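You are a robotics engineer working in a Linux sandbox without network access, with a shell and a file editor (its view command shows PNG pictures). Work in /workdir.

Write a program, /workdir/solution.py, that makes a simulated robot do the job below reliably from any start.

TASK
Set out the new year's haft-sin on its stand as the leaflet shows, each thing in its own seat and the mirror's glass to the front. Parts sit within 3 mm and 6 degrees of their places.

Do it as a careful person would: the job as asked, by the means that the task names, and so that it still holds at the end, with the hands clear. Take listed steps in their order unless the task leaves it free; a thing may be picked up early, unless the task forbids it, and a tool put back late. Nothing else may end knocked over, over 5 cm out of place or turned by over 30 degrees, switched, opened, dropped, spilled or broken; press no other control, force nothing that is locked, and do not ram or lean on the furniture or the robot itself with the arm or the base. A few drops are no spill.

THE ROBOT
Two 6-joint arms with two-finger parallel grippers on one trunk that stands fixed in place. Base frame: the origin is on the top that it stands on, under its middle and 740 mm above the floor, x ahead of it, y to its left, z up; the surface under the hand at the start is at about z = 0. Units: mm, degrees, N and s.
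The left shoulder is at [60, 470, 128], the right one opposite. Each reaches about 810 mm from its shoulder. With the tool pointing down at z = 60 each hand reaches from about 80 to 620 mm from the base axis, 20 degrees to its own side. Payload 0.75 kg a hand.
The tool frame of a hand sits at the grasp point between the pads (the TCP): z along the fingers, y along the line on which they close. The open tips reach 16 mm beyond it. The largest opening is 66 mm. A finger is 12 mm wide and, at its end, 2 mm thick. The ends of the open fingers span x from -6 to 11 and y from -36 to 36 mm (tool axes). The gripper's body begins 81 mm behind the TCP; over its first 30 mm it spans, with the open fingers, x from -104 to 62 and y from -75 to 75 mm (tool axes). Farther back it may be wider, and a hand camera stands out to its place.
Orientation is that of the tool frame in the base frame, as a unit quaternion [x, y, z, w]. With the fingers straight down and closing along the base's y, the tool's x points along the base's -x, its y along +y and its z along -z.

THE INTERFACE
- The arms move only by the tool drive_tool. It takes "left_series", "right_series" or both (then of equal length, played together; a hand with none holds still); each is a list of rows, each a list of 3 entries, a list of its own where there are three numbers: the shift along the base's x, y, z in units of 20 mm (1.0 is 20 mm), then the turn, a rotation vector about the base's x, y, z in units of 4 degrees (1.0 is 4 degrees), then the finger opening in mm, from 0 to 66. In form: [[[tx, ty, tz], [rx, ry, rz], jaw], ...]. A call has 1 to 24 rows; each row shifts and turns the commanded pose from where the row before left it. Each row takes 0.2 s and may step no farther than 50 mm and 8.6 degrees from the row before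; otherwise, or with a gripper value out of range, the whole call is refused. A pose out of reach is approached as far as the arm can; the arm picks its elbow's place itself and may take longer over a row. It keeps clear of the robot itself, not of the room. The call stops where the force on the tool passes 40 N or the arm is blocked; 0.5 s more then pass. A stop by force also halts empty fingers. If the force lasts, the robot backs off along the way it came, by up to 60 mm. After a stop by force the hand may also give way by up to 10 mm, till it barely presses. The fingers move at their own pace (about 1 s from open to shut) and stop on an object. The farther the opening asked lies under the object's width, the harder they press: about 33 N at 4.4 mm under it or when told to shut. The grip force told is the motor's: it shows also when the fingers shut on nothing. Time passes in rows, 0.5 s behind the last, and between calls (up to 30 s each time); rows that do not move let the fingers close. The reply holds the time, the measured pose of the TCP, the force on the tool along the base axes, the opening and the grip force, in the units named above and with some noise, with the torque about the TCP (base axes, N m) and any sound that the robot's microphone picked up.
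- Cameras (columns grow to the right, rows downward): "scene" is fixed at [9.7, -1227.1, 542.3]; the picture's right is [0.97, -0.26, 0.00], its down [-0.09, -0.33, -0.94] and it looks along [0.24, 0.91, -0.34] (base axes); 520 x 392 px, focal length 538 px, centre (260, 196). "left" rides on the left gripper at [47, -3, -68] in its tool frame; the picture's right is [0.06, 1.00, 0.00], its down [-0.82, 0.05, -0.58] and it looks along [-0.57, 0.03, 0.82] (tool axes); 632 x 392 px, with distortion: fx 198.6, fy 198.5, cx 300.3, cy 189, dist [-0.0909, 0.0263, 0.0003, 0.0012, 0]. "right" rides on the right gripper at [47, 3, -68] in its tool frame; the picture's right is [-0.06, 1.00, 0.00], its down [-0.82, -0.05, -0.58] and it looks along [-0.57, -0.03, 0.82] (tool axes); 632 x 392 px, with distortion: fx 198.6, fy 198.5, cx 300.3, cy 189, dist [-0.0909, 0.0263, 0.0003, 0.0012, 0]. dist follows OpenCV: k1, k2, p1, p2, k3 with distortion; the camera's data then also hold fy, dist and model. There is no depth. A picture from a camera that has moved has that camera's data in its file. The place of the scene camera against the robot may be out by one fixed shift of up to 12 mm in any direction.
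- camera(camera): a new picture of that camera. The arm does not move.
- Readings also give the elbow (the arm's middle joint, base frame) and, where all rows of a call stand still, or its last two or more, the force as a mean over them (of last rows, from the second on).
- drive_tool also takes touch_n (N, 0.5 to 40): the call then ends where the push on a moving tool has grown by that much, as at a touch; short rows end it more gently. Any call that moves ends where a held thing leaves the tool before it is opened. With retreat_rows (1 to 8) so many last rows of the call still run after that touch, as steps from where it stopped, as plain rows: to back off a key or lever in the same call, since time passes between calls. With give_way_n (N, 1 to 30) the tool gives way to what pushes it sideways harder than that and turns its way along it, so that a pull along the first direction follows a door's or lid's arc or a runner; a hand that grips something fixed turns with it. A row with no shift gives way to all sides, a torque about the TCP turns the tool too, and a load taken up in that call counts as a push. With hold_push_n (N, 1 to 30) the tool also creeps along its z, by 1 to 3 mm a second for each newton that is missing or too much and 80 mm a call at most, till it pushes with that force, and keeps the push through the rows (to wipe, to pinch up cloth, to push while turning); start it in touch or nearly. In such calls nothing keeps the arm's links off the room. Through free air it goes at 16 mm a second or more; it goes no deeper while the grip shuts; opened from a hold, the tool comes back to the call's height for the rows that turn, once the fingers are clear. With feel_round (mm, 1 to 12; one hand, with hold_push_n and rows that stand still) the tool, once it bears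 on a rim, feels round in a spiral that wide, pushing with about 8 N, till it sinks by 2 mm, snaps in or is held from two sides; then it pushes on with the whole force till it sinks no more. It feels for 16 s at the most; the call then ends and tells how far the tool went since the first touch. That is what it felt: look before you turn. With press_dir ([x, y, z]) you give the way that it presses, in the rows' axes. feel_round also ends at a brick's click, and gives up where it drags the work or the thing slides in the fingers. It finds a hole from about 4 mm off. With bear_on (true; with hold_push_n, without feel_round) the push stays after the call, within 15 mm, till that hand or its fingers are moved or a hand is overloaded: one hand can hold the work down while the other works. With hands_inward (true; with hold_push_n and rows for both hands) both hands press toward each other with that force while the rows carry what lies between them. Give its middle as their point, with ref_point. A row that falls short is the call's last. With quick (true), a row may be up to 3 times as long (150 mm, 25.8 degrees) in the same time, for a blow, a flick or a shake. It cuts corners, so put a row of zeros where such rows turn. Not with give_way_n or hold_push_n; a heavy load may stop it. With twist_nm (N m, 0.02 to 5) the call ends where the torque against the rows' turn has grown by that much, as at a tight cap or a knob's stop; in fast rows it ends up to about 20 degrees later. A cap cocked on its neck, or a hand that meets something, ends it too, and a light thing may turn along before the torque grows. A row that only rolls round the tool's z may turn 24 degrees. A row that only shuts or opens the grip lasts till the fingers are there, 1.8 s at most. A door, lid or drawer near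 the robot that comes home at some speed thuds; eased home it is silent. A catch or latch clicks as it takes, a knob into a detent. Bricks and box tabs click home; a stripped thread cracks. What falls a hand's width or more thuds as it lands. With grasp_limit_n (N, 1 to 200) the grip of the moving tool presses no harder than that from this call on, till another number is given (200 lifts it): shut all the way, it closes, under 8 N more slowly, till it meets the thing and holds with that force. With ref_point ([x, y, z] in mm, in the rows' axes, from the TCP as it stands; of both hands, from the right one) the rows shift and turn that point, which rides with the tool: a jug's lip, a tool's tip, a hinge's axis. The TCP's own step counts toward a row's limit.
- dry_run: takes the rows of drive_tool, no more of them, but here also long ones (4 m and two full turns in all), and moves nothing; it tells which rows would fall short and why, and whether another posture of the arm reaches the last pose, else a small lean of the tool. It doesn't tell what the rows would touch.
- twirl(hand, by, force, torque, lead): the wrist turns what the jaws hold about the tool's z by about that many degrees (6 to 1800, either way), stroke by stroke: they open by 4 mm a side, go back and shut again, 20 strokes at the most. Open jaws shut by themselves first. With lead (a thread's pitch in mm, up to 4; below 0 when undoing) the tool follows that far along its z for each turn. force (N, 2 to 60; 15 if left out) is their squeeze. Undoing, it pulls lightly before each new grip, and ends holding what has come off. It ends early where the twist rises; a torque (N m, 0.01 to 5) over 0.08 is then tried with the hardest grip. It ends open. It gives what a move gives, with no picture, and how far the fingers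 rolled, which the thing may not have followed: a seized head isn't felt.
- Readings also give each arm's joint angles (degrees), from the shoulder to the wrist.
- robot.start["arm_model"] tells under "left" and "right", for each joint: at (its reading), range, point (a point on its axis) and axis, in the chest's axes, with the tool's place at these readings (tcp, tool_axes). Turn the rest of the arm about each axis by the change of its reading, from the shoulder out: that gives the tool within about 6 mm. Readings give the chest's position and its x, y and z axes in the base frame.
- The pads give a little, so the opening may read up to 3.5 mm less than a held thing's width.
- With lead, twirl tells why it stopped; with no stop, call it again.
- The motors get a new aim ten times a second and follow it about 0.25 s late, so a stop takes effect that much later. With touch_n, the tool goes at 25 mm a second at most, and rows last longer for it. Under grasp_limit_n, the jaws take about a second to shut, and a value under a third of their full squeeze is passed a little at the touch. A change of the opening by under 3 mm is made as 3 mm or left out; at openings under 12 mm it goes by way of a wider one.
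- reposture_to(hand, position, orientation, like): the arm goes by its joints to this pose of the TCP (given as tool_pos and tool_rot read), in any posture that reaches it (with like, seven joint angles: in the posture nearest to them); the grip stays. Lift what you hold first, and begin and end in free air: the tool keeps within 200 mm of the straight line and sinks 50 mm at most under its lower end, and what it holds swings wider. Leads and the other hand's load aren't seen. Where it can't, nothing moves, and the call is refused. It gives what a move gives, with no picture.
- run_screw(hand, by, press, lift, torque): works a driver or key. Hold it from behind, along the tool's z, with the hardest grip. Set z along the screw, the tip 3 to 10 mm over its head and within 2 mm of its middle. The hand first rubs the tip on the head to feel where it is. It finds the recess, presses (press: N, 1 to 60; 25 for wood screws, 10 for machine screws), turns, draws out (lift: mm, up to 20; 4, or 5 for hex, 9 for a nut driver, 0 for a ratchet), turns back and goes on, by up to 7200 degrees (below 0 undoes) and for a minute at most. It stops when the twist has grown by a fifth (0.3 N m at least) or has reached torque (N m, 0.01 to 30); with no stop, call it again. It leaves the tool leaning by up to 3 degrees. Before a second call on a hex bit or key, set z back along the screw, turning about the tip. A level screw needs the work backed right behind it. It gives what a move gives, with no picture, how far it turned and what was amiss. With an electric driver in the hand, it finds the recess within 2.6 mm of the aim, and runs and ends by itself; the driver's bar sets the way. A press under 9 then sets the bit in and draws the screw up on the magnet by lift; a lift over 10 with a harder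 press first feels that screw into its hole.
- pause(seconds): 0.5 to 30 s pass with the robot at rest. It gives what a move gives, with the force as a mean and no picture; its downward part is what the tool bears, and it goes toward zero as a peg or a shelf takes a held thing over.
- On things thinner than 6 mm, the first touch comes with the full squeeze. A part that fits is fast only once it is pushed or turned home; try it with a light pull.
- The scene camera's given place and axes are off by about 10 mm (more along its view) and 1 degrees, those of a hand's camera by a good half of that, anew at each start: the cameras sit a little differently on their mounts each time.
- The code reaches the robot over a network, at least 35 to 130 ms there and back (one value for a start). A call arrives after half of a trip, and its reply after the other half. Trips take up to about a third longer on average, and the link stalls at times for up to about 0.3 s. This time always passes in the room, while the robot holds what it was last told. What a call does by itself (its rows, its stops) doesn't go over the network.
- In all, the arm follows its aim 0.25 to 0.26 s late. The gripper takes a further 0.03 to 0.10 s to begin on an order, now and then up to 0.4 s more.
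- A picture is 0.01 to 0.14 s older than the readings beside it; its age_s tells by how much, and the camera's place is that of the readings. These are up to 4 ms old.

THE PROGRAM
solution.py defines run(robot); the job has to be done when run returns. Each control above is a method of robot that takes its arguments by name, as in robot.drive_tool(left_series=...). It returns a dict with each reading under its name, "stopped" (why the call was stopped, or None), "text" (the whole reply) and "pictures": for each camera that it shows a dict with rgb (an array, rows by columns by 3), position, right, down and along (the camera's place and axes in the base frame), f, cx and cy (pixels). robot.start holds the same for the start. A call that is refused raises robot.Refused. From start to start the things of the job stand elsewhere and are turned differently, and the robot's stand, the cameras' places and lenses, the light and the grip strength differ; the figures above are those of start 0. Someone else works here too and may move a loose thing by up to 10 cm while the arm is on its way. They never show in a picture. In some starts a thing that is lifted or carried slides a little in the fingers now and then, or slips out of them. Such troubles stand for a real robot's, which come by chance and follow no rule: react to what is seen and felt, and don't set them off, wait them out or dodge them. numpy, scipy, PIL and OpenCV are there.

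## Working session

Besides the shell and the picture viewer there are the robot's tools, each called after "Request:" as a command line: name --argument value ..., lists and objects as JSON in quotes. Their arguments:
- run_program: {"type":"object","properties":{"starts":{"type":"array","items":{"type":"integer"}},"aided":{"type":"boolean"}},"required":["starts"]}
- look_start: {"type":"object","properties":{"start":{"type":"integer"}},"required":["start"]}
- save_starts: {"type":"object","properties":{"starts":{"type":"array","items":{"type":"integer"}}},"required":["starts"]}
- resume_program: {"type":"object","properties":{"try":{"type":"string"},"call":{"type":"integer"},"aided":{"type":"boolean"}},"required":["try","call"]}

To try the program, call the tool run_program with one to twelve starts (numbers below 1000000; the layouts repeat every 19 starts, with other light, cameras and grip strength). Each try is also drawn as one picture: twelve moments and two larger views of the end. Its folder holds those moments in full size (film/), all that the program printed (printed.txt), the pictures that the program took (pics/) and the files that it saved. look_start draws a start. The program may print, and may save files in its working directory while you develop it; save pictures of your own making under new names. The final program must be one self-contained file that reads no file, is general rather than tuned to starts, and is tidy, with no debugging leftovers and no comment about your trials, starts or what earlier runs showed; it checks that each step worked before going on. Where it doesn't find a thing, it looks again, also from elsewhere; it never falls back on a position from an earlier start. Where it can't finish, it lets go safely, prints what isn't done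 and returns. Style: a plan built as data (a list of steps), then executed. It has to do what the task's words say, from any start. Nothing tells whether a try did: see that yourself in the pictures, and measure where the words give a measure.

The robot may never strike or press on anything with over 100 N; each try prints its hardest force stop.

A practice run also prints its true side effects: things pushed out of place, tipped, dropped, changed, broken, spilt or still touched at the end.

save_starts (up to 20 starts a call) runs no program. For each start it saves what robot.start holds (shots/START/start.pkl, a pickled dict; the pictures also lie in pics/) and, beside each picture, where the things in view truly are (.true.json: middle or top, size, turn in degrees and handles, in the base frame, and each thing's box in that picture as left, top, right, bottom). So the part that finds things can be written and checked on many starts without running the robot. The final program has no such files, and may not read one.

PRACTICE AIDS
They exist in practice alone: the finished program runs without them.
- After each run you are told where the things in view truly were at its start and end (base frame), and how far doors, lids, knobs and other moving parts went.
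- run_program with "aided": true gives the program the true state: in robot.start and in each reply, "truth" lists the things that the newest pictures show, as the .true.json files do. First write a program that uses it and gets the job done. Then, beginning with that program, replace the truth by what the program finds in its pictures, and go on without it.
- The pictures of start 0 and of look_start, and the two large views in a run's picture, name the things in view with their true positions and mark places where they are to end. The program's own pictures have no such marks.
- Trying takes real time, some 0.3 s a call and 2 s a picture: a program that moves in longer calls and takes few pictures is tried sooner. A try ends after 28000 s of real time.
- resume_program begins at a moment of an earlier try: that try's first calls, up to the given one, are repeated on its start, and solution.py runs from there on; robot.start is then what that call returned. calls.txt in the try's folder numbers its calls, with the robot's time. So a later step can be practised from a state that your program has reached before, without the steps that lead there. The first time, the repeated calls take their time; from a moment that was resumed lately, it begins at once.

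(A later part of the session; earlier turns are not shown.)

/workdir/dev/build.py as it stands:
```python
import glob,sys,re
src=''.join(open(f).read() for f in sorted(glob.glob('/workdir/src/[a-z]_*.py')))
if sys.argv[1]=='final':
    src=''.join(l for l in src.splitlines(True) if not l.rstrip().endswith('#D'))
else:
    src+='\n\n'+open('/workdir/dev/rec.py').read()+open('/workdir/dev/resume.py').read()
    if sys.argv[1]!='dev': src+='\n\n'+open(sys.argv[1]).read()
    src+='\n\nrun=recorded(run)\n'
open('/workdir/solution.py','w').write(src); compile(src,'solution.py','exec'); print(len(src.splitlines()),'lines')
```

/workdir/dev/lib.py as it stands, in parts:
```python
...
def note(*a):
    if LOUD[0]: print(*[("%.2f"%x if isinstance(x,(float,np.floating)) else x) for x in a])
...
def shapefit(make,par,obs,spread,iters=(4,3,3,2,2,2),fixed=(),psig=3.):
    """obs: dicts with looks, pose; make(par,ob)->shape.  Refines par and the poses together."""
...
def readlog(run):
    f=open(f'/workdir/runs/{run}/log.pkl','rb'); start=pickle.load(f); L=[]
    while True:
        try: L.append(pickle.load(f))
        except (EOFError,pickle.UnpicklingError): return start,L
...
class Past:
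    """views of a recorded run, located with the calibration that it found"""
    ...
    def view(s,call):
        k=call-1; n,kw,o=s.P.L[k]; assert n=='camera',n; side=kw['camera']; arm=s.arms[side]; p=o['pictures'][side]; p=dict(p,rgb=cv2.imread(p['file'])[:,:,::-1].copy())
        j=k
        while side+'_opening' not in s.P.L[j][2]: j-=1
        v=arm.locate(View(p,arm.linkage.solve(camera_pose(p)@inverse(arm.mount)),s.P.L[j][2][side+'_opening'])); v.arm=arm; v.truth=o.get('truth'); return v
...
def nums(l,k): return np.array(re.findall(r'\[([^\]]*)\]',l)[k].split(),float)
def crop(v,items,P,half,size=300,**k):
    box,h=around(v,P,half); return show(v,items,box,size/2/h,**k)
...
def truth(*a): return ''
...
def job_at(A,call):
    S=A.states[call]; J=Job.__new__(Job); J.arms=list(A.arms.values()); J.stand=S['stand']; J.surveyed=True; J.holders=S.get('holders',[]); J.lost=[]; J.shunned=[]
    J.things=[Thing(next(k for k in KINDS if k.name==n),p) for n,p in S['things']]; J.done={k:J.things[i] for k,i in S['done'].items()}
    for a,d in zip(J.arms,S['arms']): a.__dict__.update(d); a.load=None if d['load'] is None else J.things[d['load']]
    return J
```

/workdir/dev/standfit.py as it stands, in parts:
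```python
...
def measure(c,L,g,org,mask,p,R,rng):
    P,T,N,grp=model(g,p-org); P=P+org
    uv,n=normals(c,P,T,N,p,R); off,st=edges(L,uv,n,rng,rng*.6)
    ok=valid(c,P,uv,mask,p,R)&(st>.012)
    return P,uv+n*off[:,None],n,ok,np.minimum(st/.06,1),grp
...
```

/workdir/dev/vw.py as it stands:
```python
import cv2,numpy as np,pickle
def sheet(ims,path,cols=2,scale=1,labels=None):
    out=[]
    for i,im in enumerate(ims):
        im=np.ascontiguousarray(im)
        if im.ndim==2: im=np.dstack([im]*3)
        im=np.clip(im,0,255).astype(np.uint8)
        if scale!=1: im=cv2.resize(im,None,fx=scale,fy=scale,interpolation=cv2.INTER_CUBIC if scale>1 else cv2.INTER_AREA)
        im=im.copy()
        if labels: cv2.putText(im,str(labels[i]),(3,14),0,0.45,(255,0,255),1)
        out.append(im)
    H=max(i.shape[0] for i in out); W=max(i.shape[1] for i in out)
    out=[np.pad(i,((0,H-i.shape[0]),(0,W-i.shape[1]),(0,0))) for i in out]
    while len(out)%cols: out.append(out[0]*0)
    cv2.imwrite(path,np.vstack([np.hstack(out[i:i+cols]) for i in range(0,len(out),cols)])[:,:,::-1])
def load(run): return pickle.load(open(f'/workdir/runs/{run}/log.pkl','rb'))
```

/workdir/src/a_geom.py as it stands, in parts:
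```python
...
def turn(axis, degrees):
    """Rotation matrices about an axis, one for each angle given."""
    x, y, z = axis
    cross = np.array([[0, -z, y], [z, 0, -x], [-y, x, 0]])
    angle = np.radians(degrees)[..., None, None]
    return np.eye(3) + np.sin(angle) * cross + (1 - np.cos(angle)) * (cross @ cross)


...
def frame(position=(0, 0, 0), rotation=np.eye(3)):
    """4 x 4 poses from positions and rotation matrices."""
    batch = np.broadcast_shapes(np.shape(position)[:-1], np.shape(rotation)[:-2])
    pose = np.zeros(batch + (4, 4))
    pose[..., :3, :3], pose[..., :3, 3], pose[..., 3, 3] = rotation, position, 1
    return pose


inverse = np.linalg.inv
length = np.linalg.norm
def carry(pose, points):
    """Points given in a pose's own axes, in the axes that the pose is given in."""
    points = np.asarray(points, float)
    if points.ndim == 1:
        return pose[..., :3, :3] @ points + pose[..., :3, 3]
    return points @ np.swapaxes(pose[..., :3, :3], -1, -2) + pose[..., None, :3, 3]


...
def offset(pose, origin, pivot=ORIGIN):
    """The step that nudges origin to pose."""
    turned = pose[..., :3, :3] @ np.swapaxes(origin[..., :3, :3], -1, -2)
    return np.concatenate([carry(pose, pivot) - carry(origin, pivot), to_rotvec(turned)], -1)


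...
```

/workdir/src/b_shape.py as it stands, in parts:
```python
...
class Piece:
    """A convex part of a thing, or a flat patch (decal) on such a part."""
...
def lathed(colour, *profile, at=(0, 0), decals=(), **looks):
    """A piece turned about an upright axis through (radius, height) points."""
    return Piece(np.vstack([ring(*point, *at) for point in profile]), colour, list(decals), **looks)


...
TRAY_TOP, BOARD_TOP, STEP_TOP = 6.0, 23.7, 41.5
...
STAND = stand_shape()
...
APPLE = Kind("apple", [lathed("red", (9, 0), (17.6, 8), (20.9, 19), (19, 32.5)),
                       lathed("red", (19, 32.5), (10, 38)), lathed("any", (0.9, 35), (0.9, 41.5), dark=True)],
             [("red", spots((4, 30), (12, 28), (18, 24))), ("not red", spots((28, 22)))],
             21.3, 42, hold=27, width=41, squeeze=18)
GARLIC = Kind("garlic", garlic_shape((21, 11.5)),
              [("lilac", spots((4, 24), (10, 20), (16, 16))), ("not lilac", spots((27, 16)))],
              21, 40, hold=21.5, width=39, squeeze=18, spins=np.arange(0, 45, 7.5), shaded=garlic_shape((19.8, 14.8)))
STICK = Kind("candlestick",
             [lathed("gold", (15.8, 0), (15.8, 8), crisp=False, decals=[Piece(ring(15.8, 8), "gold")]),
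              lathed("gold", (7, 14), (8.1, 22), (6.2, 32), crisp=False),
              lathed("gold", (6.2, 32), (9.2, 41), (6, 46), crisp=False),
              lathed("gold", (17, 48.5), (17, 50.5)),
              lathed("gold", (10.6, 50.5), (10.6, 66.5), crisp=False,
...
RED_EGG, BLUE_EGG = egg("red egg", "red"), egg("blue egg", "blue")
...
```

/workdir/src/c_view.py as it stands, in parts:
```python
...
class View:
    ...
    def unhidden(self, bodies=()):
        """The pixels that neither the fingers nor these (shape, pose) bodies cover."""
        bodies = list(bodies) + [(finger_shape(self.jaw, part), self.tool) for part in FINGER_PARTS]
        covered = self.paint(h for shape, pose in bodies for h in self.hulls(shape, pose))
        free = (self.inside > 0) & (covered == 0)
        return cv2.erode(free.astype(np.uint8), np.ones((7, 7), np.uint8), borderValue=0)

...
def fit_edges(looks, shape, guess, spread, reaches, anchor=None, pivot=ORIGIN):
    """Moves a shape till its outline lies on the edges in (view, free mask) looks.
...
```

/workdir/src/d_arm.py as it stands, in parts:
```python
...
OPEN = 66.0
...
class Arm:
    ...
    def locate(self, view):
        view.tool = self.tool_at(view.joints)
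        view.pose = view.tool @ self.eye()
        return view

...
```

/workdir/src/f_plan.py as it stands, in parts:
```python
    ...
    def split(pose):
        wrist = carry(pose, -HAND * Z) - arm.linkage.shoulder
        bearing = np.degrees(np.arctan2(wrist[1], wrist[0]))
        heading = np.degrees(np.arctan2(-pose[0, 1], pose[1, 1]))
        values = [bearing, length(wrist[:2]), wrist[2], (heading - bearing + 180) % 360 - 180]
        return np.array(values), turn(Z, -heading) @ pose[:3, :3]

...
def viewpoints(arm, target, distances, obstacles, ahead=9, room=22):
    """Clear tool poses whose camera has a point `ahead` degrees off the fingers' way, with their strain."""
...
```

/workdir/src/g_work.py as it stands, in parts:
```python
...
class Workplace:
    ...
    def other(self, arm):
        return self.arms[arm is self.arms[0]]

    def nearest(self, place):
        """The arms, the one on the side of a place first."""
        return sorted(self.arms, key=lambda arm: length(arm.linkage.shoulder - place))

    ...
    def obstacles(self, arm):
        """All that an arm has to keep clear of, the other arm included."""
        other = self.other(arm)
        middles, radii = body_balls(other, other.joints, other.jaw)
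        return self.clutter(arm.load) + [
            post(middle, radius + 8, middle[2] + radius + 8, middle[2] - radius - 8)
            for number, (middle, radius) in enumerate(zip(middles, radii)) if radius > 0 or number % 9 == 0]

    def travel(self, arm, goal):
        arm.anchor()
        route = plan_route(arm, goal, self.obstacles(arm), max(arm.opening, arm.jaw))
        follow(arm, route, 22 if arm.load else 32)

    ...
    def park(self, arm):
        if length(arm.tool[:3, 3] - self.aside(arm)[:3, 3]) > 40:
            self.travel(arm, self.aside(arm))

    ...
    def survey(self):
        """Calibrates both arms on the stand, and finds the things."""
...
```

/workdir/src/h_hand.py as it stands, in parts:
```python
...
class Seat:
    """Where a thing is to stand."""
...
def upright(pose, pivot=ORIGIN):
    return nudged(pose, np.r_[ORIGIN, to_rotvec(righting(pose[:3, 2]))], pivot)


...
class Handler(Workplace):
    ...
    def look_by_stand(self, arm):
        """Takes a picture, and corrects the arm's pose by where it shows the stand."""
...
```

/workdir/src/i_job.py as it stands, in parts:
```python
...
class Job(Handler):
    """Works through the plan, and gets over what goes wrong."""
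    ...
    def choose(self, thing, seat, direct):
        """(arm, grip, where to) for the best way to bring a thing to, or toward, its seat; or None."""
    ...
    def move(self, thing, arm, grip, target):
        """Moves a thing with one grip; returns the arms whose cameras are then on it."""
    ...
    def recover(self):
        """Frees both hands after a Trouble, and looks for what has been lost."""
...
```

```bash
cd /workdir; cat dev/replay.py; cat > dev/x_side.py <<'E'
def run(robot):
    J=Job(robot); J.survey()
    def around_it(th):
        for arm in J.nearest(th.place):
            J.park(J.other(arm)); arm.jaw=OPEN
            for ahead,want in ((42,82),(42,66),(30,48),(15,25)):
                poses,cost=viewpoints(arm,th.middle,(115,130,150,170),J.obstacles(arm),ahead=ahead,room=16)
                if not len(poses): continue
                s=th.middle-carry(poses,arm.mount[:3,3]); d=length(s,axis=1); cost=cost+d/12+abs(np.degrees(np.arccos(-s[:,2]/d))-want)/2
                with suppress(NoWay):
                    J.travel(arm,poses[cost.argmin()]); J.look_by_stand(arm); note('side',th.kind.name,truth(th.kind,th.pose),th.place)
    for kind,spot in ((GARLIC,(-42,0)),(APPLE,(-42,76)),(RED_EGG,(-42,-76)),(STICK,(20,38))):
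        th=min((t for t in J.things if t.kind is kind),key=lambda t:length(t.place-(300,0,0)))
        note('STEP',kind.name)
        try:
            if kind is not GARLIC: around_it(th)
            if kind in (GARLIC,APPLE):
                seat=Seat(J.stand@frame((*spot,BOARD_TOP)))
                while True:
                    way=J.choose(th,seat,True); J.move(th,*way)
                    if way[-1] is seat: break
                around_it(th)
        except Trouble as e:
            note('TROUBLE',e); J.recover()
E
python dev/build.py dev/x_side.py
```

```text
"""replay.py RUN [script]: runs the current sources on a recorded try's replies"""
import sys,os,glob,pickle,cv2,numpy as np
class End(BaseException): pass
class Player:
    Refused=type('Refused',(Exception,),{})
    def __init__(s,run,limit=None):
        s.dir=glob.glob(f'/workdir/runs/{run}*')[0]; f=open(s.dir+'/log.pkl','rb'); s.start=pickle.load(f); s.L=[]; s.i=0; s.limit=limit
        while True:
            try: s.L.append(pickle.load(f))
            except (EOFError,pickle.UnpicklingError): break
        s.pics=sorted(glob.glob(s.dir+'/pics/*.png'),key=lambda p:int(os.path.basename(p).split('_')[0])); s.pics=[p for p in s.pics if int(os.path.basename(p).split('_')[0])>0]; k=0
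        for n,kw,o in s.L:
            for p in o.get('pictures',{}).values(): p['file']=s.pics[k] if k<len(s.pics) else None; k+=1
    def __getattr__(s,name):
        def call(**kw):
            if s.i>=len(s.L) or (s.limit and s.i>=s.limit): raise End('log ends')
            if name=='camera':
                while s.i<len(s.L)-1 and s.L[s.i][0]!='camera': s.i+=1
            n,k,o=s.L[s.i]
            if name=='drive_tool' and (n!=name or {a for a in k if 'series' in a}!={a for a in kw if 'series' in a}): return s.last
            s.i+=1
            while name=='drive_tool' and len(next(v for a,v in k.items() if 'series' in a))==24 and s.L[s.i][0]==name and len(next(v for a,v in kw.items() if 'series' in a))<24 and len(next(v for a,v in s.L[s.i][1].items() if 'series' in a))<3: n,k,o=s.L[s.i]; s.i+=1
            if n!=name or k.get('camera')!=kw.get('camera'): raise End(f'diverged at {s.i}: {n} vs {name}')
            if name!='camera': s.last=o
            o=dict(o); o['pictures']={a:dict(p,rgb=cv2.imread(p['file'])[:,:,::-1].copy()) for a,p in o['pictures'].items()}
            return o
        return call
2010 lines
```

Request:
run_program --starts '[8,9]' --aided true

```text
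start 8: the program ran to its end; ended at 498 s after 238 calls; force stops 0; side effects: none; picture: runs/026_start8/film.png
truly, at the start (base frame, mm): white sumac bowl middle [445.0, -299.0, 27.0], turned -111.0 degrees; blue coin bowl middle [158.0, 331.0, 19.0], turned -73.0 degrees; small purple bowl middle [324.0, -388.0, 19.0], turned 147.0 degrees; pink pudding bowl middle [246.0, -211.0, 23.0], turned -26.0 degrees; teal sprout bowl middle [265.0, 235.0, 37.0], turned -90.0 degrees; green oleaster bowl middle [355.0, -215.0, 27.0], turned -90.0 degrees; small red apple middle [168.0, 148.0, 20.0], turned 72.0 degrees; garlic bulb middle [426.0, -216.0, 26.0], turned -135.0 degrees; red wooden egg middle [337.0, 223.0, 30.0], turned 132.0 degrees; blue wooden egg middle [301.0, 339.0, 30.0], turned 79.0 degrees; arched mirror middle [505.0, -275.0, 81.0], turned -90.0 degrees; brass candlestick middle [443.0, 463.0, 34.0], turned 179.0 degrees; red candle middle [510.0, -65.0, 49.0], turned -90.0 degrees; brass candlestick middle [512.0, 7.0, 40.0], turned -149.0 degrees; red candle middle [510.0, -135.0, 49.0], turned -90.0 degrees; haft-sin stand middle [336.0, 10.0, 24.0], turned -90.0 degrees
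truly, at the end (base frame, mm): white sumac bowl middle [445.0, -299.0, 27.0], turned -111.0 degrees; small yellow bowl middle [77.0, 124.0, 17.0], turned -62.0 degrees; blue coin bowl middle [158.0, 331.0, 19.0], turned -73.0 degrees; small purple bowl middle [324.0, -388.0, 19.0], turned 147.0 degrees; pink pudding bowl middle [246.0, -211.0, 23.0], turned -26.0 degrees; teal sprout bowl middle [265.0, 235.0, 37.0], turned -90.0 degrees; green oleaster bowl middle [355.0, -215.0, 27.0], turned -90.0 degrees; small red apple middle [295.0, 87.0, 43.0], turned 89.0 degrees; garlic bulb middle [292.0, 7.0, 43.0], turned -108.0 degrees; red wooden egg middle [395.0, 304.0, 23.0], turned 122.0 degrees; arched mirror middle [505.0, -275.0, 81.0], turned -90.0 degrees; brass candlestick middle [443.0, 463.0, 34.0], turned 179.0 degrees; red candle middle [510.0, -65.0, 49.0], turned -90.0 degrees; brass candlestick middle [512.0, 7.0, 40.0], turned -149.0 degrees; red candle middle [510.0, -135.0, 49.0], turned -90.0 degrees; cream tray middle [380.0, 10.0, 12.0], turned -90.0 degrees

start 9: the program ran to its end; ended at 500 s after 238 calls; force stops 0; side effects: none; picture: runs/026_start9/film.png
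truly, at the start (base frame, mm): white sumac bowl middle [238.0, -348.0, 27.0], turned -12.0 degrees; small yellow bowl middle [233.0, 276.0, 23.0], turned -124.0 degrees; blue coin bowl middle [431.0, 406.0, 19.0], turned 110.0 degrees; small purple bowl middle [204.0, -439.0, 18.0], turned 28.0 degrees; pink pudding bowl middle [270.0, -259.0, 23.0], turned -7.0 degrees; teal sprout bowl middle [501.0, -28.0, 37.0], turned -90.0 degrees; green oleaster bowl middle [306.0, -463.0, 21.0], turned -76.0 degrees; small red apple middle [87.0, 51.0, 20.0], turned 131.0 degrees; garlic bulb middle [355.0, -257.0, 26.0], turned -142.0 degrees; red wooden egg middle [314.0, 171.0, 30.0], turned 71.0 degrees; blue wooden egg middle [440.0, 195.0, 33.0], turned -90.0 degrees; arched mirror middle [505.0, -325.0, 81.0], turned -90.0 degrees; brass candlestick middle [515.0, 172.0, 40.0], turned -107.0 degrees; red candle middle [510.0, -115.0, 49.0], turned -90.0 degrees; brass candlestick middle [389.0, 162.0, 40.0], turned 172.0 degrees; red candle middle [510.0, -185.0, 49.0], turned -90.0 degrees
truly, at the end (base frame, mm): white sumac bowl middle [238.0, -348.0, 27.0], turned -12.0 degrees; small yellow bowl middle [233.0, 276.0, 23.0], turned -124.0 degrees; blue coin bowl middle [431.0, 406.0, 19.0], turned 110.0 degrees; small purple bowl middle [204.0, -439.0, 18.0], turned 28.0 degrees; pink pudding bowl middle [270.0, -259.0, 23.0], turned -7.0 degrees; teal sprout bowl middle [501.0, -28.0, 37.0], turned -90.0 degrees; green oleaster bowl middle [306.0, -463.0, 21.0], turned -76.0 degrees; small red apple middle [294.0, 36.0, 43.0], turned 77.0 degrees; garlic bulb middle [293.0, -41.0, 43.0], turned -118.0 degrees; red wooden egg middle [314.0, 171.0, 30.0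], turned 71.0 degrees; blue wooden egg middle [440.0, 195.0, 33.0], turned -90.0 degrees; arched mirror middle [505.0, -325.0, 81.0], turned -90.0 degrees; brass candlestick middle [515.0, 172.0, 40.0], turned -107.0 degrees; red candle middle [510.0, -115.0, 49.0], turned -90.0 degrees; brass candlestick middle [389.0, 162.0, 40.0], turned 172.0 degrees; red candle middle [510.0, -185.0, 49.0], turned -90.0 degrees
```

```bash
cd /workdir; grep -E "STEP|TROUBLE|side|neighbour" runs/026_start*/dbg.txt | cut -c1-150; python - <<'E'
import sys; sys.path.insert(0,'dev')
from lib import *
s,L=readlog('026_start8'); last=None
for i,(n,kw,o) in enumerate(L):
    T=o.get('truth'); T=T['things'] if isinstance(T,dict) else T
    for t in T or []:
        if 'red wooden' in t['name'] and (t['centre'],t['tilt'])!=last: last=(t['centre'],t['tilt']); print(i+1,n,o.get('t'),last)
E
```

```text
runs/026_start8/dbg.txt:78/118 STEP garlic
runs/026_start8/dbg.txt:114/202 side garlic T 292,7,23 t0 [294.99  14.24  23.7 ]
runs/026_start8/dbg.txt:116/208 side garlic T 292,7,23 t0 [294.99  14.24  23.7 ]
runs/026_start8/dbg.txt:118/212 side garlic T 292,7,23 t0 [294.99  14.24  23.7 ]
runs/026_start8/dbg.txt:120/216 side garlic T 292,7,23 t0 [294.99  14.24  23.7 ]
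runs/026_start8/dbg.txt:125/231 side garlic T 292,7,23 t0 [294.99  14.24  23.7 ]
runs/026_start8/dbg.txt:127/236 side garlic T 292,7,23 t0 [294.99  14.24  23.7 ]
runs/026_start8/dbg.txt:129/240 side garlic T 292,7,23 t0 [294.99  14.24  23.7 ]
runs/026_start8/dbg.txt:131/244 side garlic T 292,7,23 t0 [294.99  14.24  23.7 ]
runs/026_start8/dbg.txt:131/244 STEP apple
runs/026_start8/dbg.txt:136/258 side apple T 168,148,0 t0 [166.64 150.53   1.15]
runs/026_start8/dbg.txt:138/262 side apple T 168,148,0 t0 [166.64 150.53   1.15]
runs/026_start8/dbg.txt:141/269 side apple T 168,148,0 t0 [166.64 150.53   1.15]
runs/026_start8/dbg.txt:143/275 side apple T 168,148,0 t0 [166.64 150.53   1.15]
runs/026_start8/dbg.txt:148/291 side apple T 168,148,0 t0 [166.64 150.53   1.15]
runs/026_start8/dbg.txt:150/295 side apple T 168,148,0 t0 [166.64 150.53   1.15]
runs/026_start8/dbg.txt:152/299 side apple T 168,148,0 t0 [166.64 150.53   1.15]
runs/026_start8/dbg.txt:154/303 side apple T 168,148,0 t0 [166.64 150.53   1.15]
runs/026_start8/dbg.txt:181/350 side apple T 295,87,23 t0 [293.93  90.23  23.7 ]
runs/026_start8/dbg.txt:183/356 side apple T 295,87,23 t0 [293.93  90.23  23.7 ]
runs/026_start8/dbg.txt:185/361 side apple T 295,87,23 t0 [293.93  90.23  23.7 ]
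runs/026_start8/dbg.txt:187/365 side apple T 295,87,23 t0 [293.93  90.23  23.7 ]
runs/026_start8/dbg.txt:192/380 side apple T 295,87,23 t0 [293.93  90.23  23.7 ]
runs/026_start8/dbg.txt:194/384 side apple T 295,87,23 t0 [293.93  90.23  23.7 ]
runs/026_start8/dbg.txt:197/390 side apple T 295,87,23 t0 [293.93  90.23  23.7 ]
runs/026_start8/dbg.txt:199/394 side apple T 295,87,23 t0 [293.93  90.23  23.7 ]
runs/026_start8/dbg.txt:199/394 STEP red egg
runs/026_start8/dbg.txt:204/410 side red egg T 395,304,-4 t93 [335.14 228.04   7.68]
runs/026_start8/dbg.txt:206/415 side red egg T 395,304,-4 t93 [335.14 228.04   7.68]
runs/026_start8/dbg.txt:208/419 side red egg T 395,304,-4 t93 [335.14 228.04   7.68]
runs/026_start8/dbg.txt:210/424 side red egg T 395,304,-4 t93 [335.14 228.04   7.68]
runs/026_start8/dbg.txt:214/439 side red egg T 395,304,-4 t93 [335.14 228.04   7.68]
runs/026_start8/dbg.txt:216/443 side red egg T 395,304,-4 t93 [335.14 228.04   7.68]
runs/026_start8/dbg.txt:216/443 STEP candlestick
runs/026_start8/dbg.txt:221/460 side candlestick T 512,7,6 t0 [513.58  13.96   6.1 ]
runs/026_start8/dbg.txt:223/464 side candlestick T 512,7,6 t0 [513.58  13.96   6.1 ]
runs/026_start8/dbg.txt:225/469 side candlestick T 512,7,6 t0 [513.58  13.96   6.1 ]
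runs/026_start8/dbg.txt:227/472 side candlestick T 512,7,6 t0 [513.58  13.96   6.1 ]
runs/026_start8/dbg.txt:232/487 side candlestick T 512,7,6 t0 [513.58  13.96   6.1 ]
runs/026_start8/dbg.txt:234/490 side candlestick T 512,7,6 t0 [513.58  13.96   6.1 ]
runs/026_start8/dbg.txt:236/493 side candlestick T 512,7,6 t0 [513.58  13.96   6.1 ]
runs/026_start8/dbg.txt:238/498 side candlestick T 512,7,6 t0 [513.58  13.96   6.1 ]
runs/026_start9/dbg.txt:78/123 STEP garlic
runs/026_start9/dbg.txt:100/186 side garlic T 293,-41,23 t0 [297.08 -43.05  23.7 ]
runs/026_start9/dbg.txt:102/191 side garlic T 293,-41,23 t0 [297.08 -43.05  23.7 ]
runs/026_start9/dbg.txt:104/196 side garlic T 293,-41,23 t0 [297.08 -43.05  23.7 ]
runs/026_start9/dbg.txt:106/199 side garlic T 293,-41,23 t0 [297.08 -43.05  23.7 ]
runs/026_start9/dbg.txt:111/215 side garlic T 293,-41,23 t0 [297.08 -43.05  23.7 ]
runs/026_start9/dbg.txt:113/220 side garlic T 293,-41,23 t0 [297.08 -43.05  23.7 ]
runs/026_start9/dbg.txt:115/224 side garlic T 293,-41,23 t0 [297.08 -43.05  23.7 ]
runs/026_start9/dbg.txt:117/228 side garlic T 293,-41,23 t0 [297.08 -43.05  23.7 ]
runs/026_start9/dbg.txt:117/228 STEP apple
runs/026_start9/dbg.txt:120/235 side apple T 87,51,0 t0 [91.11 49.63  0.38]
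runs/026_start9/dbg.txt:122/239 side apple T 87,51,0 t0 [91.11 49.63  0.38]
runs/026_start9/dbg.txt:124/244 side apple T 87,51,0 t0 [91.11 49.63  0.38]
runs/026_start9/dbg.txt:126/248 side apple T 87,51,0 t0 [91.11 49.63  0.38]
runs/026_start9/dbg.txt:131/265 side apple T 87,51,0 t0 [91.11 49.63  0.38]
runs/026_start9/dbg.txt:133/269 side apple T 87,51,0 t0 [91.11 49.63  0.38]
runs/026_start9/dbg.txt:135/273 side apple T 87,51,0 t0 [91.11 49.63  0.38]
runs/026_start9/dbg.txt:137/277 side apple T 87,51,0 t0 [91.11 49.63  0.38]
runs/026_start9/dbg.txt:176/341 side apple T 294,36,23 t0 [297.86  32.95  23.7 ]
runs/026_start9/dbg.txt:178/346 side apple T 294,36,23 t0 [297.86  32.95  23.7 ]
runs/026_start9/dbg.txt:180/350 side apple T 294,36,23 t0 [297.86  32.95  23.7 ]
runs/026_start9/dbg.txt:182/354 side apple T 294,36,23 t0 [297.86  32.95  23.7 ]
runs/026_start9/dbg.txt:187/369 side apple T 294,36,23 t0 [297.86  32.95  23.7 ]
runs/026_start9/dbg.txt:189/373 side apple T 294,36,23 t0 [297.86  32.95  23.7 ]
runs/026_start9/dbg.txt:192/380 side apple T 294,36,23 t0 [297.86  32.95  23.7 ]
runs/026_start9/dbg.txt:194/384 side apple T 294,36,23 t0 [297.86  32.95  23.7 ]
runs/026_start9/dbg.txt:194/384 STEP red egg
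runs/026_start9/dbg.txt:199/400 side red egg T 314,171,6 t0 [319.08 167.81   5.64]
runs/026_start9/dbg.txt:202/407 side red egg T 314,171,6 t0 [319.08 167.81   5.64]
runs/026_start9/dbg.txt:204/411 side red egg T 314,171,6 t0 [319.08 167.81   5.64]
runs/026_start9/dbg.txt:206/415 side red egg T 314,171,6 t0 [319.08 167.81   5.64]
runs/026_start9/dbg.txt:211/430 side red egg T 314,171,6 t0 [319.08 167.81   5.64]
runs/026_start9/dbg.txt:213/434 side red egg T 314,171,6 t0 [319.08 167.81   5.64]
runs/026_start9/dbg.txt:215/440 side red egg T 314,171,6 t0 [319.08 167.81   5.64]
runs/026_start9/dbg.txt:217/444 side red egg T 314,171,6 t0 [319.08 167.81   5.64]
runs/026_start9/dbg.txt:217/444 STEP candlestick
runs/026_start9/dbg.txt:222/460 side candlestick T 389,162,6 t0 [394.17 158.09   8.39]
runs/026_start9/dbg.txt:224/465 side candlestick T 389,162,6 t0 [394.17 158.09   8.39]
runs/026_start9/dbg.txt:226/470 side candlestick T 389,162,6 t0 [394.17 158.09   8.39]
runs/026_start9/dbg.txt:228/474 side candlestick T 389,162,6 t0 [394.17 158.09   8.39]
runs/026_start9/dbg.txt:232/488 side candlestick T 389,162,6 t0 [394.17 158.09   8.39]
runs/026_start9/dbg.txt:234/492 side candlestick T 389,162,6 t0 [394.17 158.09   8.39]
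runs/026_start9/dbg.txt:236/496 side candlestick T 389,162,6 t0 [394.17 158.09   8.39]
runs/026_start9/dbg.txt:238/500 side candlestick T 389,162,6 t0 [394.17 158.09   8.39]
1 pause 1.6 ([337.0, 223.0, 30.0], 0)
203 drive_tool 410.2 ([395.0, 304.0, 23.0], 93)
```

```bash
cd /workdir; mkdir -p keep; for r in 026_start8 026_start9; do mkdir -p keep/$r; cp -r runs/$r/pics keep/$r/; done; du -sh keep; python - <<'E'
import sys; sys.path.insert(0,'dev')
from lib import *
s,L=readlog('026_start8')
for i in range(192,206):
    n,kw,o=L[i]; T=o.get('truth'); T=T['things'] if isinstance(T,dict) else T
    print(i+1,n,list(kw)[:1],o.get('t'),o.get('left_tool_pos'),o.get('right_tool_pos'),[(t['centre'],t['tilt']) for t in T or [] if 'red wooden' in t['name']],[l for l in o['text'].split('\n') if 'sound' in l or 'heard' in l or 'thud' in l],list(o['pictures']))
print(L[202][2]['text'])
E
grep -E "^(19[0-9]|20[0-4])/" runs/026_start8/dbg.txt | grep route
```

```text
66M	keep
193 drive_tool ['right_series'] 384.2 [285.2, 444.8, 264.0] [246.0, 52.5, 68.0] [([337.0, 223.0, 30.0], 0)] [] []
194 camera ['camera'] None None None [([337.0, 223.0, 30.0], 0)] [] ['right']
195 drive_tool ['right_series'] 389.7 [285.3, 444.9, 264.5] [297.5, 48.4, 75.0] [([337.0, 223.0, 30.0], 0)] [] []
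196 drive_tool ['right_series'] 390.4 [285.3, 444.9, 264.5] [297.5, 48.3, 74.8] [([337.0, 223.0, 30.0], 0)] [] []
197 camera ['camera'] None None None [([337.0, 223.0, 30.0], 0)] [] ['right']
198 drive_tool ['right_series'] 394.4 [285.2, 444.9, 264.9] [303.9, 70.8, 99.2] [([337.0, 223.0, 30.0], 0)] [] []
199 camera ['camera'] None None None [([337.0, 223.0, 30.0], 0)] [] ['right']
200 drive_tool ['right_series'] 399.9 [285.2, 445.0, 265.1] [345.5, -379.9, 221.8] [([337.0, 223.0, 30.0], 0)] [] []
201 drive_tool ['right_series'] 402.5 [285.2, 445.0, 265.2] [271.1, -457.8, 258.1] [([337.0, 223.0, 30.0], 0)] [] []
202 drive_tool ['left_series'] 407.9 [373.1, 285.2, 107.2] [270.6, -458.1, 257.8] [([337.0, 223.0, 30.0], 0)] [] []
203 drive_tool ['left_series'] 410.2 [373.7, 283.0, 41.0] [270.4, -458.2, 257.6] [([395.0, 304.0, 23.0], 93)] [] []
204 camera ['camera'] None None None [([395.0, 304.0, 23.0], 93)] [] ['left']
205 drive_tool ['left_series'] 415.0 [351.4, 267.9, 45.5] [270.1, -458.4, 257.4] [([395.0, 304.0, 23.0], 93)] [] []
206 camera ['camera'] None None None [([395.0, 304.0, 23.0], 93)] [] ['left']
t: 410.2
left_tool_pos: [373.7, 283.0, 41.0]
left_tool_rot: [0.803, 0.539, -0.213, 0.138]
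left_wrist_force: [1.6, 0.4, 2.6]
left_mean force: [1.18, 0.01, 2.88]
left_wrist_torque: [0.06, 0.1, -0.01]
left_opening: 66.1
left_finger_force: 0.1
left_joint angles: [15.4, 14.3, 0.0, 114.6, 34.1, 60.2, -116.6]
left_elbow: [187.2, 435.1, 403.9]
right_tool_pos: [270.4, -458.2, 257.6]
right_tool_rot: [0.015, 0.999, -0.021, -0.021]
right_wrist_force: [3.0, 1.1, 1.2]
right_mean force: [3.08, 0.79, 1.78]
right_wrist_torque: [0.05, -0.07, 0.04]
right_opening: 65.8
right_finger_force: 0.1
right_joint angles: [5.2, -26.0, 0.0, 109.7, -2.1, 99.1, 6.6]
right_elbow: [-18.0, -476.8, 424.0]
left joints allow a turn about the tool's z of: [50.0, -290.0]
chest position: [-0.0, -0.0, 127.9]
chest axes: [[1.0, 0.0, 0.0], [0.0, 1.0, 0.0], [0.0, 0.0, 1.0]]
192/380   route right 1.92 [17.64 19.95] [228.  35.  61.] [228.  35. 105.] [236.  63. 105.] [236.  63.  66.]
194/384   route right 2.22 [18.42 18.22] [237.  63.  67.] [237.  63. 105.] [293.  59. 105.] [293.  59.  79.]
197/390   route right 3.11 [17.62 22.18] [293.  59.  77.] [293.  59. 105.] [294.  83. 105.] [294.  83. 102.]
199/394   route right 7.16 [ 19.98 161.05] [298.  82. 102.] [298.  82. 105.] [ 280. -450.  260.] [ 280. -450.  260.]
201/402   route left 1.00 [161.9   16.91] [280. 449. 262.] [280. 449. 262.] [368. 287. 105.] [368. 287.  42.]
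204/410   route left 1.18 [18.49 17.18] [370. 288.  42.] [370. 288. 105.] [348. 274. 105.] [348. 274.  44.]
```

```bash
cd /workdir; cat > dev/t_side.py <<'E'
import sys,time; sys.path.insert(0,'/workdir/dev')
from lib import *
def sides(run):
    A=Past(run); out={}
    for l in A.txt.splitlines():
        if ' side ' in l:
            c=int(l.split('/')[0]); name=l.split(' side ')[1].split(' T ')[0]; P=nums(l,0)
            J=job_at(A,c); v=A.view(c); arm=v.arm
            fit=fit_edges([J.unhidden(v)],STAND,J.stand,[3,3,3,.5,.5,.5],(5,4,3,2,2))
            if fit.share>.5: arm.correction=J.stand@inverse(fit.pose); arm.locate(v)
            th=min((t for t in J.things if t.kind.name==name),key=lambda t:length(t.place-P))
            out.setdefault((name,round(P[0])),dict(looks=[],pose=th.pose,kind=th.kind,run=run))['looks'].append(J.unhidden(v,th))
    return list(out.values())
if __name__=='__main__':
    ims=[]
    for run in ('026_start8','026_start9'):
        for ob in sides(run):
            k=ob['kind']
            if k in (GARLIC,APPLE):
                fit=measure(ob['looks'],k,upright(ob['pose']),[5,5,.3,.2,.2,4],[5,5,0,0,0,0]); print(k.name,fit.share,offset(fit.pose,ob['pose']))
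                if ob['pose'][2,3]>20 and k is APPLE: continue
                ims+=[crop(v,[(k.shaded or k.shape,fit.pose)],carry(fit.pose,Z*20),30,size=235) for v,f in ob['looks']]
    sheet(ims,'v/a.png',8)
E
python dev/t_side.py
```

```text
garlic 0.7327935222672065 [-2.13 -2.78  0.   -0.    0.01  0.87]
apple 0.5970149253731343 [ 0.03  0.11  0.28  0.05 -0.08  0.71]
apple 0.6966292134831461 [ 0.66  0.48  0.55 -0.02 -0.03  1.05]
garlic 0.711340206185567 [-0.39 -0.71 -0.06 -0.   -0.01 -0.09]
apple 0.5986577181208054 [-0.21  0.21  0.47  0.43 -0.25 -0.92]
apple 0.7736572890025576 [ 0.37  0.1   0.59 -0.06 -0.04 -1.73]
```

View /workdir/v/a.png

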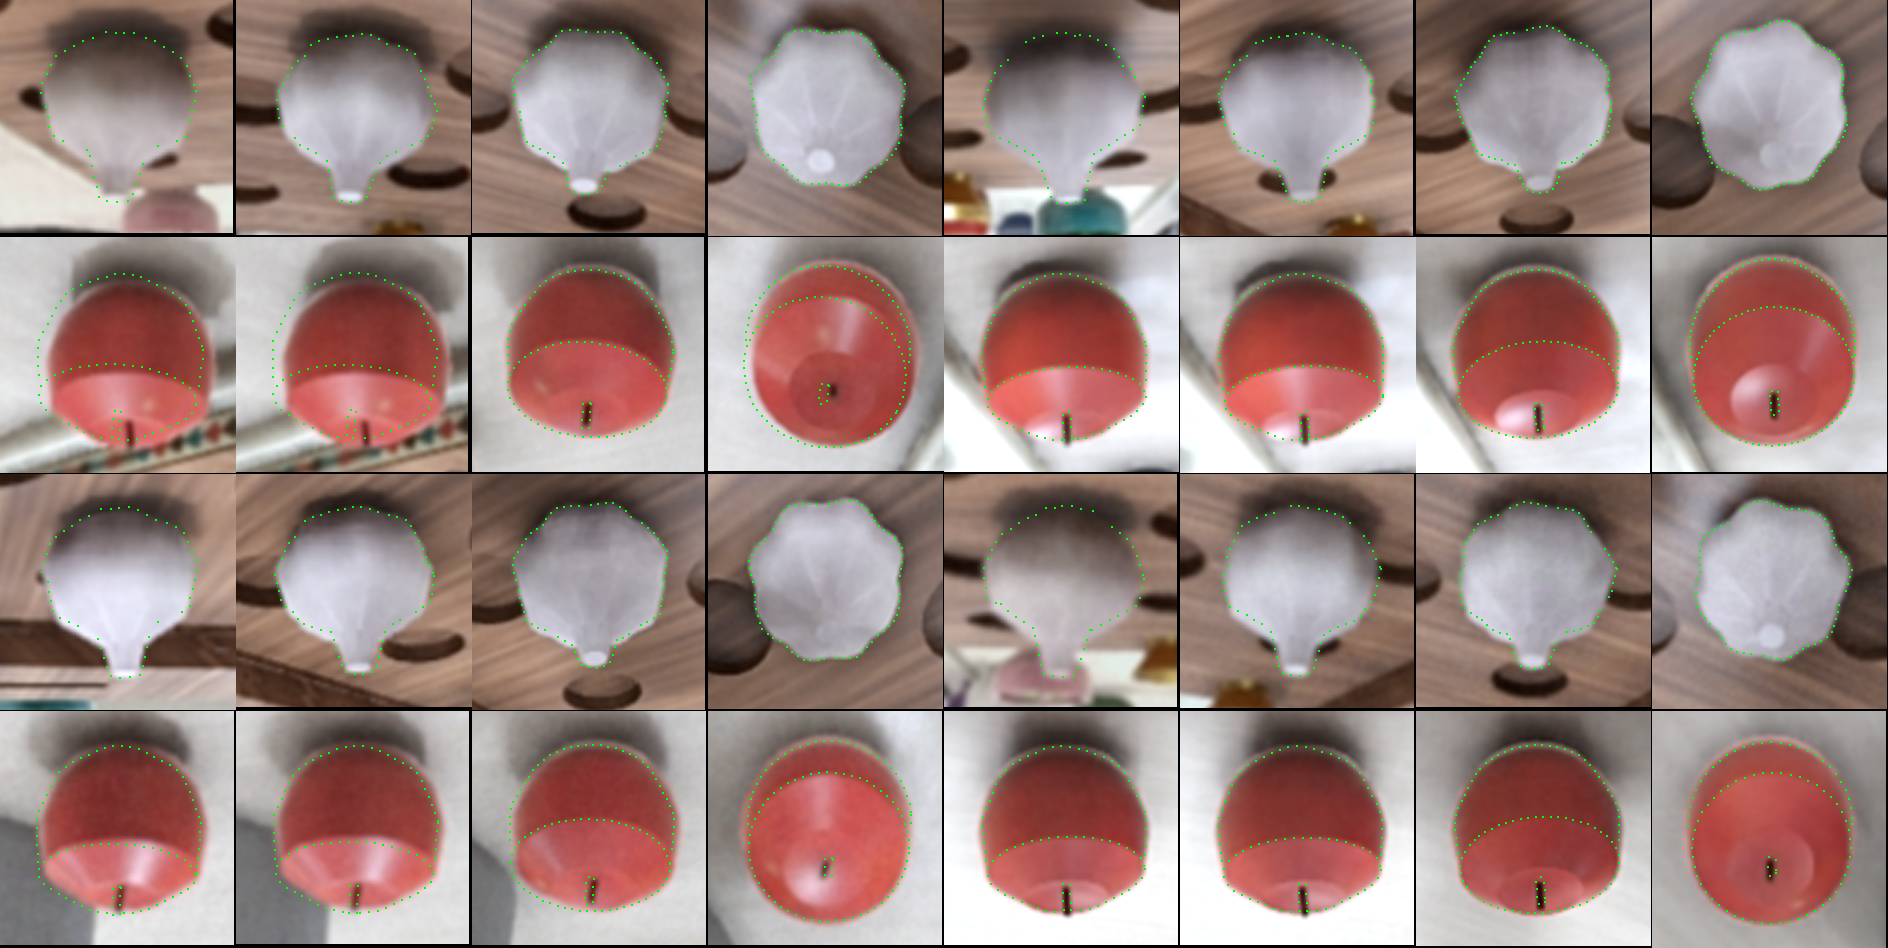

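```bash
cd /workdir; cat > dev/t_side2.py <<'E'
import sys; sys.path.insert(0,'/workdir/dev')
from t_side import *
OB=[ob for run in ('026_start8','026_start9') for ob in sides(run)]
def gar(p,ob=None):
    angles=np.radians(np.linspace(-22.5,22.5,5)); ridge=np.c_[np.cos(angles),np.sin(angles),0*angles]*(1+p['a']/20*np.cos(8*angles))[:,None]
    clove=np.vstack([r*ridge+z*Z for r,z in ((0,0),(p['r0'],0),(p['r1'],p['z1']),(p['r2'],p['z2']),(p['r3'],p['z3']),(p['r4'],p['z4']))])
    return [Piece(carry(frame(rotation=turn(Z,45*n)),clove),'lilac',crisp=False) for n in range(8)]+[lathed('lilac',(p['r4'],p['z4']),(p['r5'],p['z5']),crisp=False)]
G=[]
for ob in OB:
    if ob['kind'] is GARLIC:
        ob['pose']=measure(ob['looks'],GARLIC,upright(ob['pose']),[5,5,.3,.2,.2,4],[5,5,0,0,0,0]).pose
        for l in ob['looks']: G.append(dict(looks=[l],pose=ob['pose'].copy()))
p=dict(a=1.04,r0=10,r1=17,z1=6,r2=19.8,z2=14.8,r3=17,z3=23,r4=6,z4=30,r5=3.3,z5=40)
p=shapefit(gar,p,G,[.4,.4,.3,.2,.2,1.5],iters=(3,3,2,2,2,2),psig=2)
ims=[crop(o['looks'][0][0],[(gar(p),o['pose'])],carry(o['pose'],Z*20),30,size=235) for o in G]
def app(p,ob=None):
    return [lathed('red',(p['r0'],0),(p['r1'],p['z1']),(p['r2'],p['z2']),(p['r3'],p['z3'])),lathed('red',(p['r3'],p['z3']),(p['r4'],p['z4'])),lathed('any',(p['rs'],p['z4']-1),(p['rs'],p['z5']),dark=True)]
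G=[]
for ob in OB:
    if ob['kind'] is APPLE:
        for l in (ob['looks'][:4],ob['looks'][4:]):
            pose=measure(l,APPLE,upright(ob['pose']),[5,5,1,.2,.2,4],[5,5,0,0,0,0]).pose
            for k in l: G.append(dict(looks=[k],pose=pose.copy(),spread=[.5,.5,.3,.2,.2,1] if pose[2,3]>20 else [1.5,1.5,1.5,.3,.3,1]))
            if pose[2,3]>20:
                for g in G[-4:]: g['pose'][2,3]=BOARD_TOP
p=dict(r0=9,r1=17.6,z1=8,r2=20.9,z2=19,r3=19,z3=32.5,r4=10,z4=38,rs=.9,z5=41.5)
p=shapefit(app,p,G,None,iters=(3,3,2,2,2,2),psig=2)
print([round(g['pose'][2,3],1) for g in G])
ims+=[crop(o['looks'][0][0],[(app(p),o['pose'])],carry(o['pose'],Z*20),30,size=235) for o in G[8:24]]
sheet(ims,'v/a.png',8)
E
python dev/t_side2.py
```

```text
share 0.92 med 0.21 a=0.91(0.1) r0=8.85(0.5) r1=16.70(0.2) z1=5.64(0.3) r2=19.78(0.1) z2=14.40(0.3) r3=16.47(0.2) z3=25.31(0.2) r4=5.71(0.3) z4=32.78(0.5) r5=2.80(0.2) z5=40.48(0.2)
share 0.84 med 0.27 r0=8.67(0.3) r1=17.90(0.2) z1=8.70(0.3) r2=21.22(0.1) z2=20.16(0.3) r3=18.99(0.0) z3=33.15(0.1) r4=10.62(0.3) z4=38.90(0.2) rs=0.86(0.1) z5=42.13(0.4)
[np.float64(2.3), np.float64(2.3), np.float64(1.0), np.float64(1.9), np.float64(0.6), np.float64(0.6), np.float64(0.5), np.float64(0.6), np.float64(23.6), np.float64(23.7), np.float64(23.8), np.float64(23.8), np.float64(23.7), np.float64(23.8), np.float64(23.8), np.float64(23.8), np.float64(-1.6), np.float64(-1.7), np.float64(-1.6), np.float64(-0.2), np.float64(0.3), np.float64(0.2), np.float64(0.5), np.float64(0.6), np.float64(23.7), np.float64(23.8), np.float64(23.8), np.float64(23.8), np.float64(23.7), np.float64(23.7), np.float64(23.8), np.float64(23.8)]
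```

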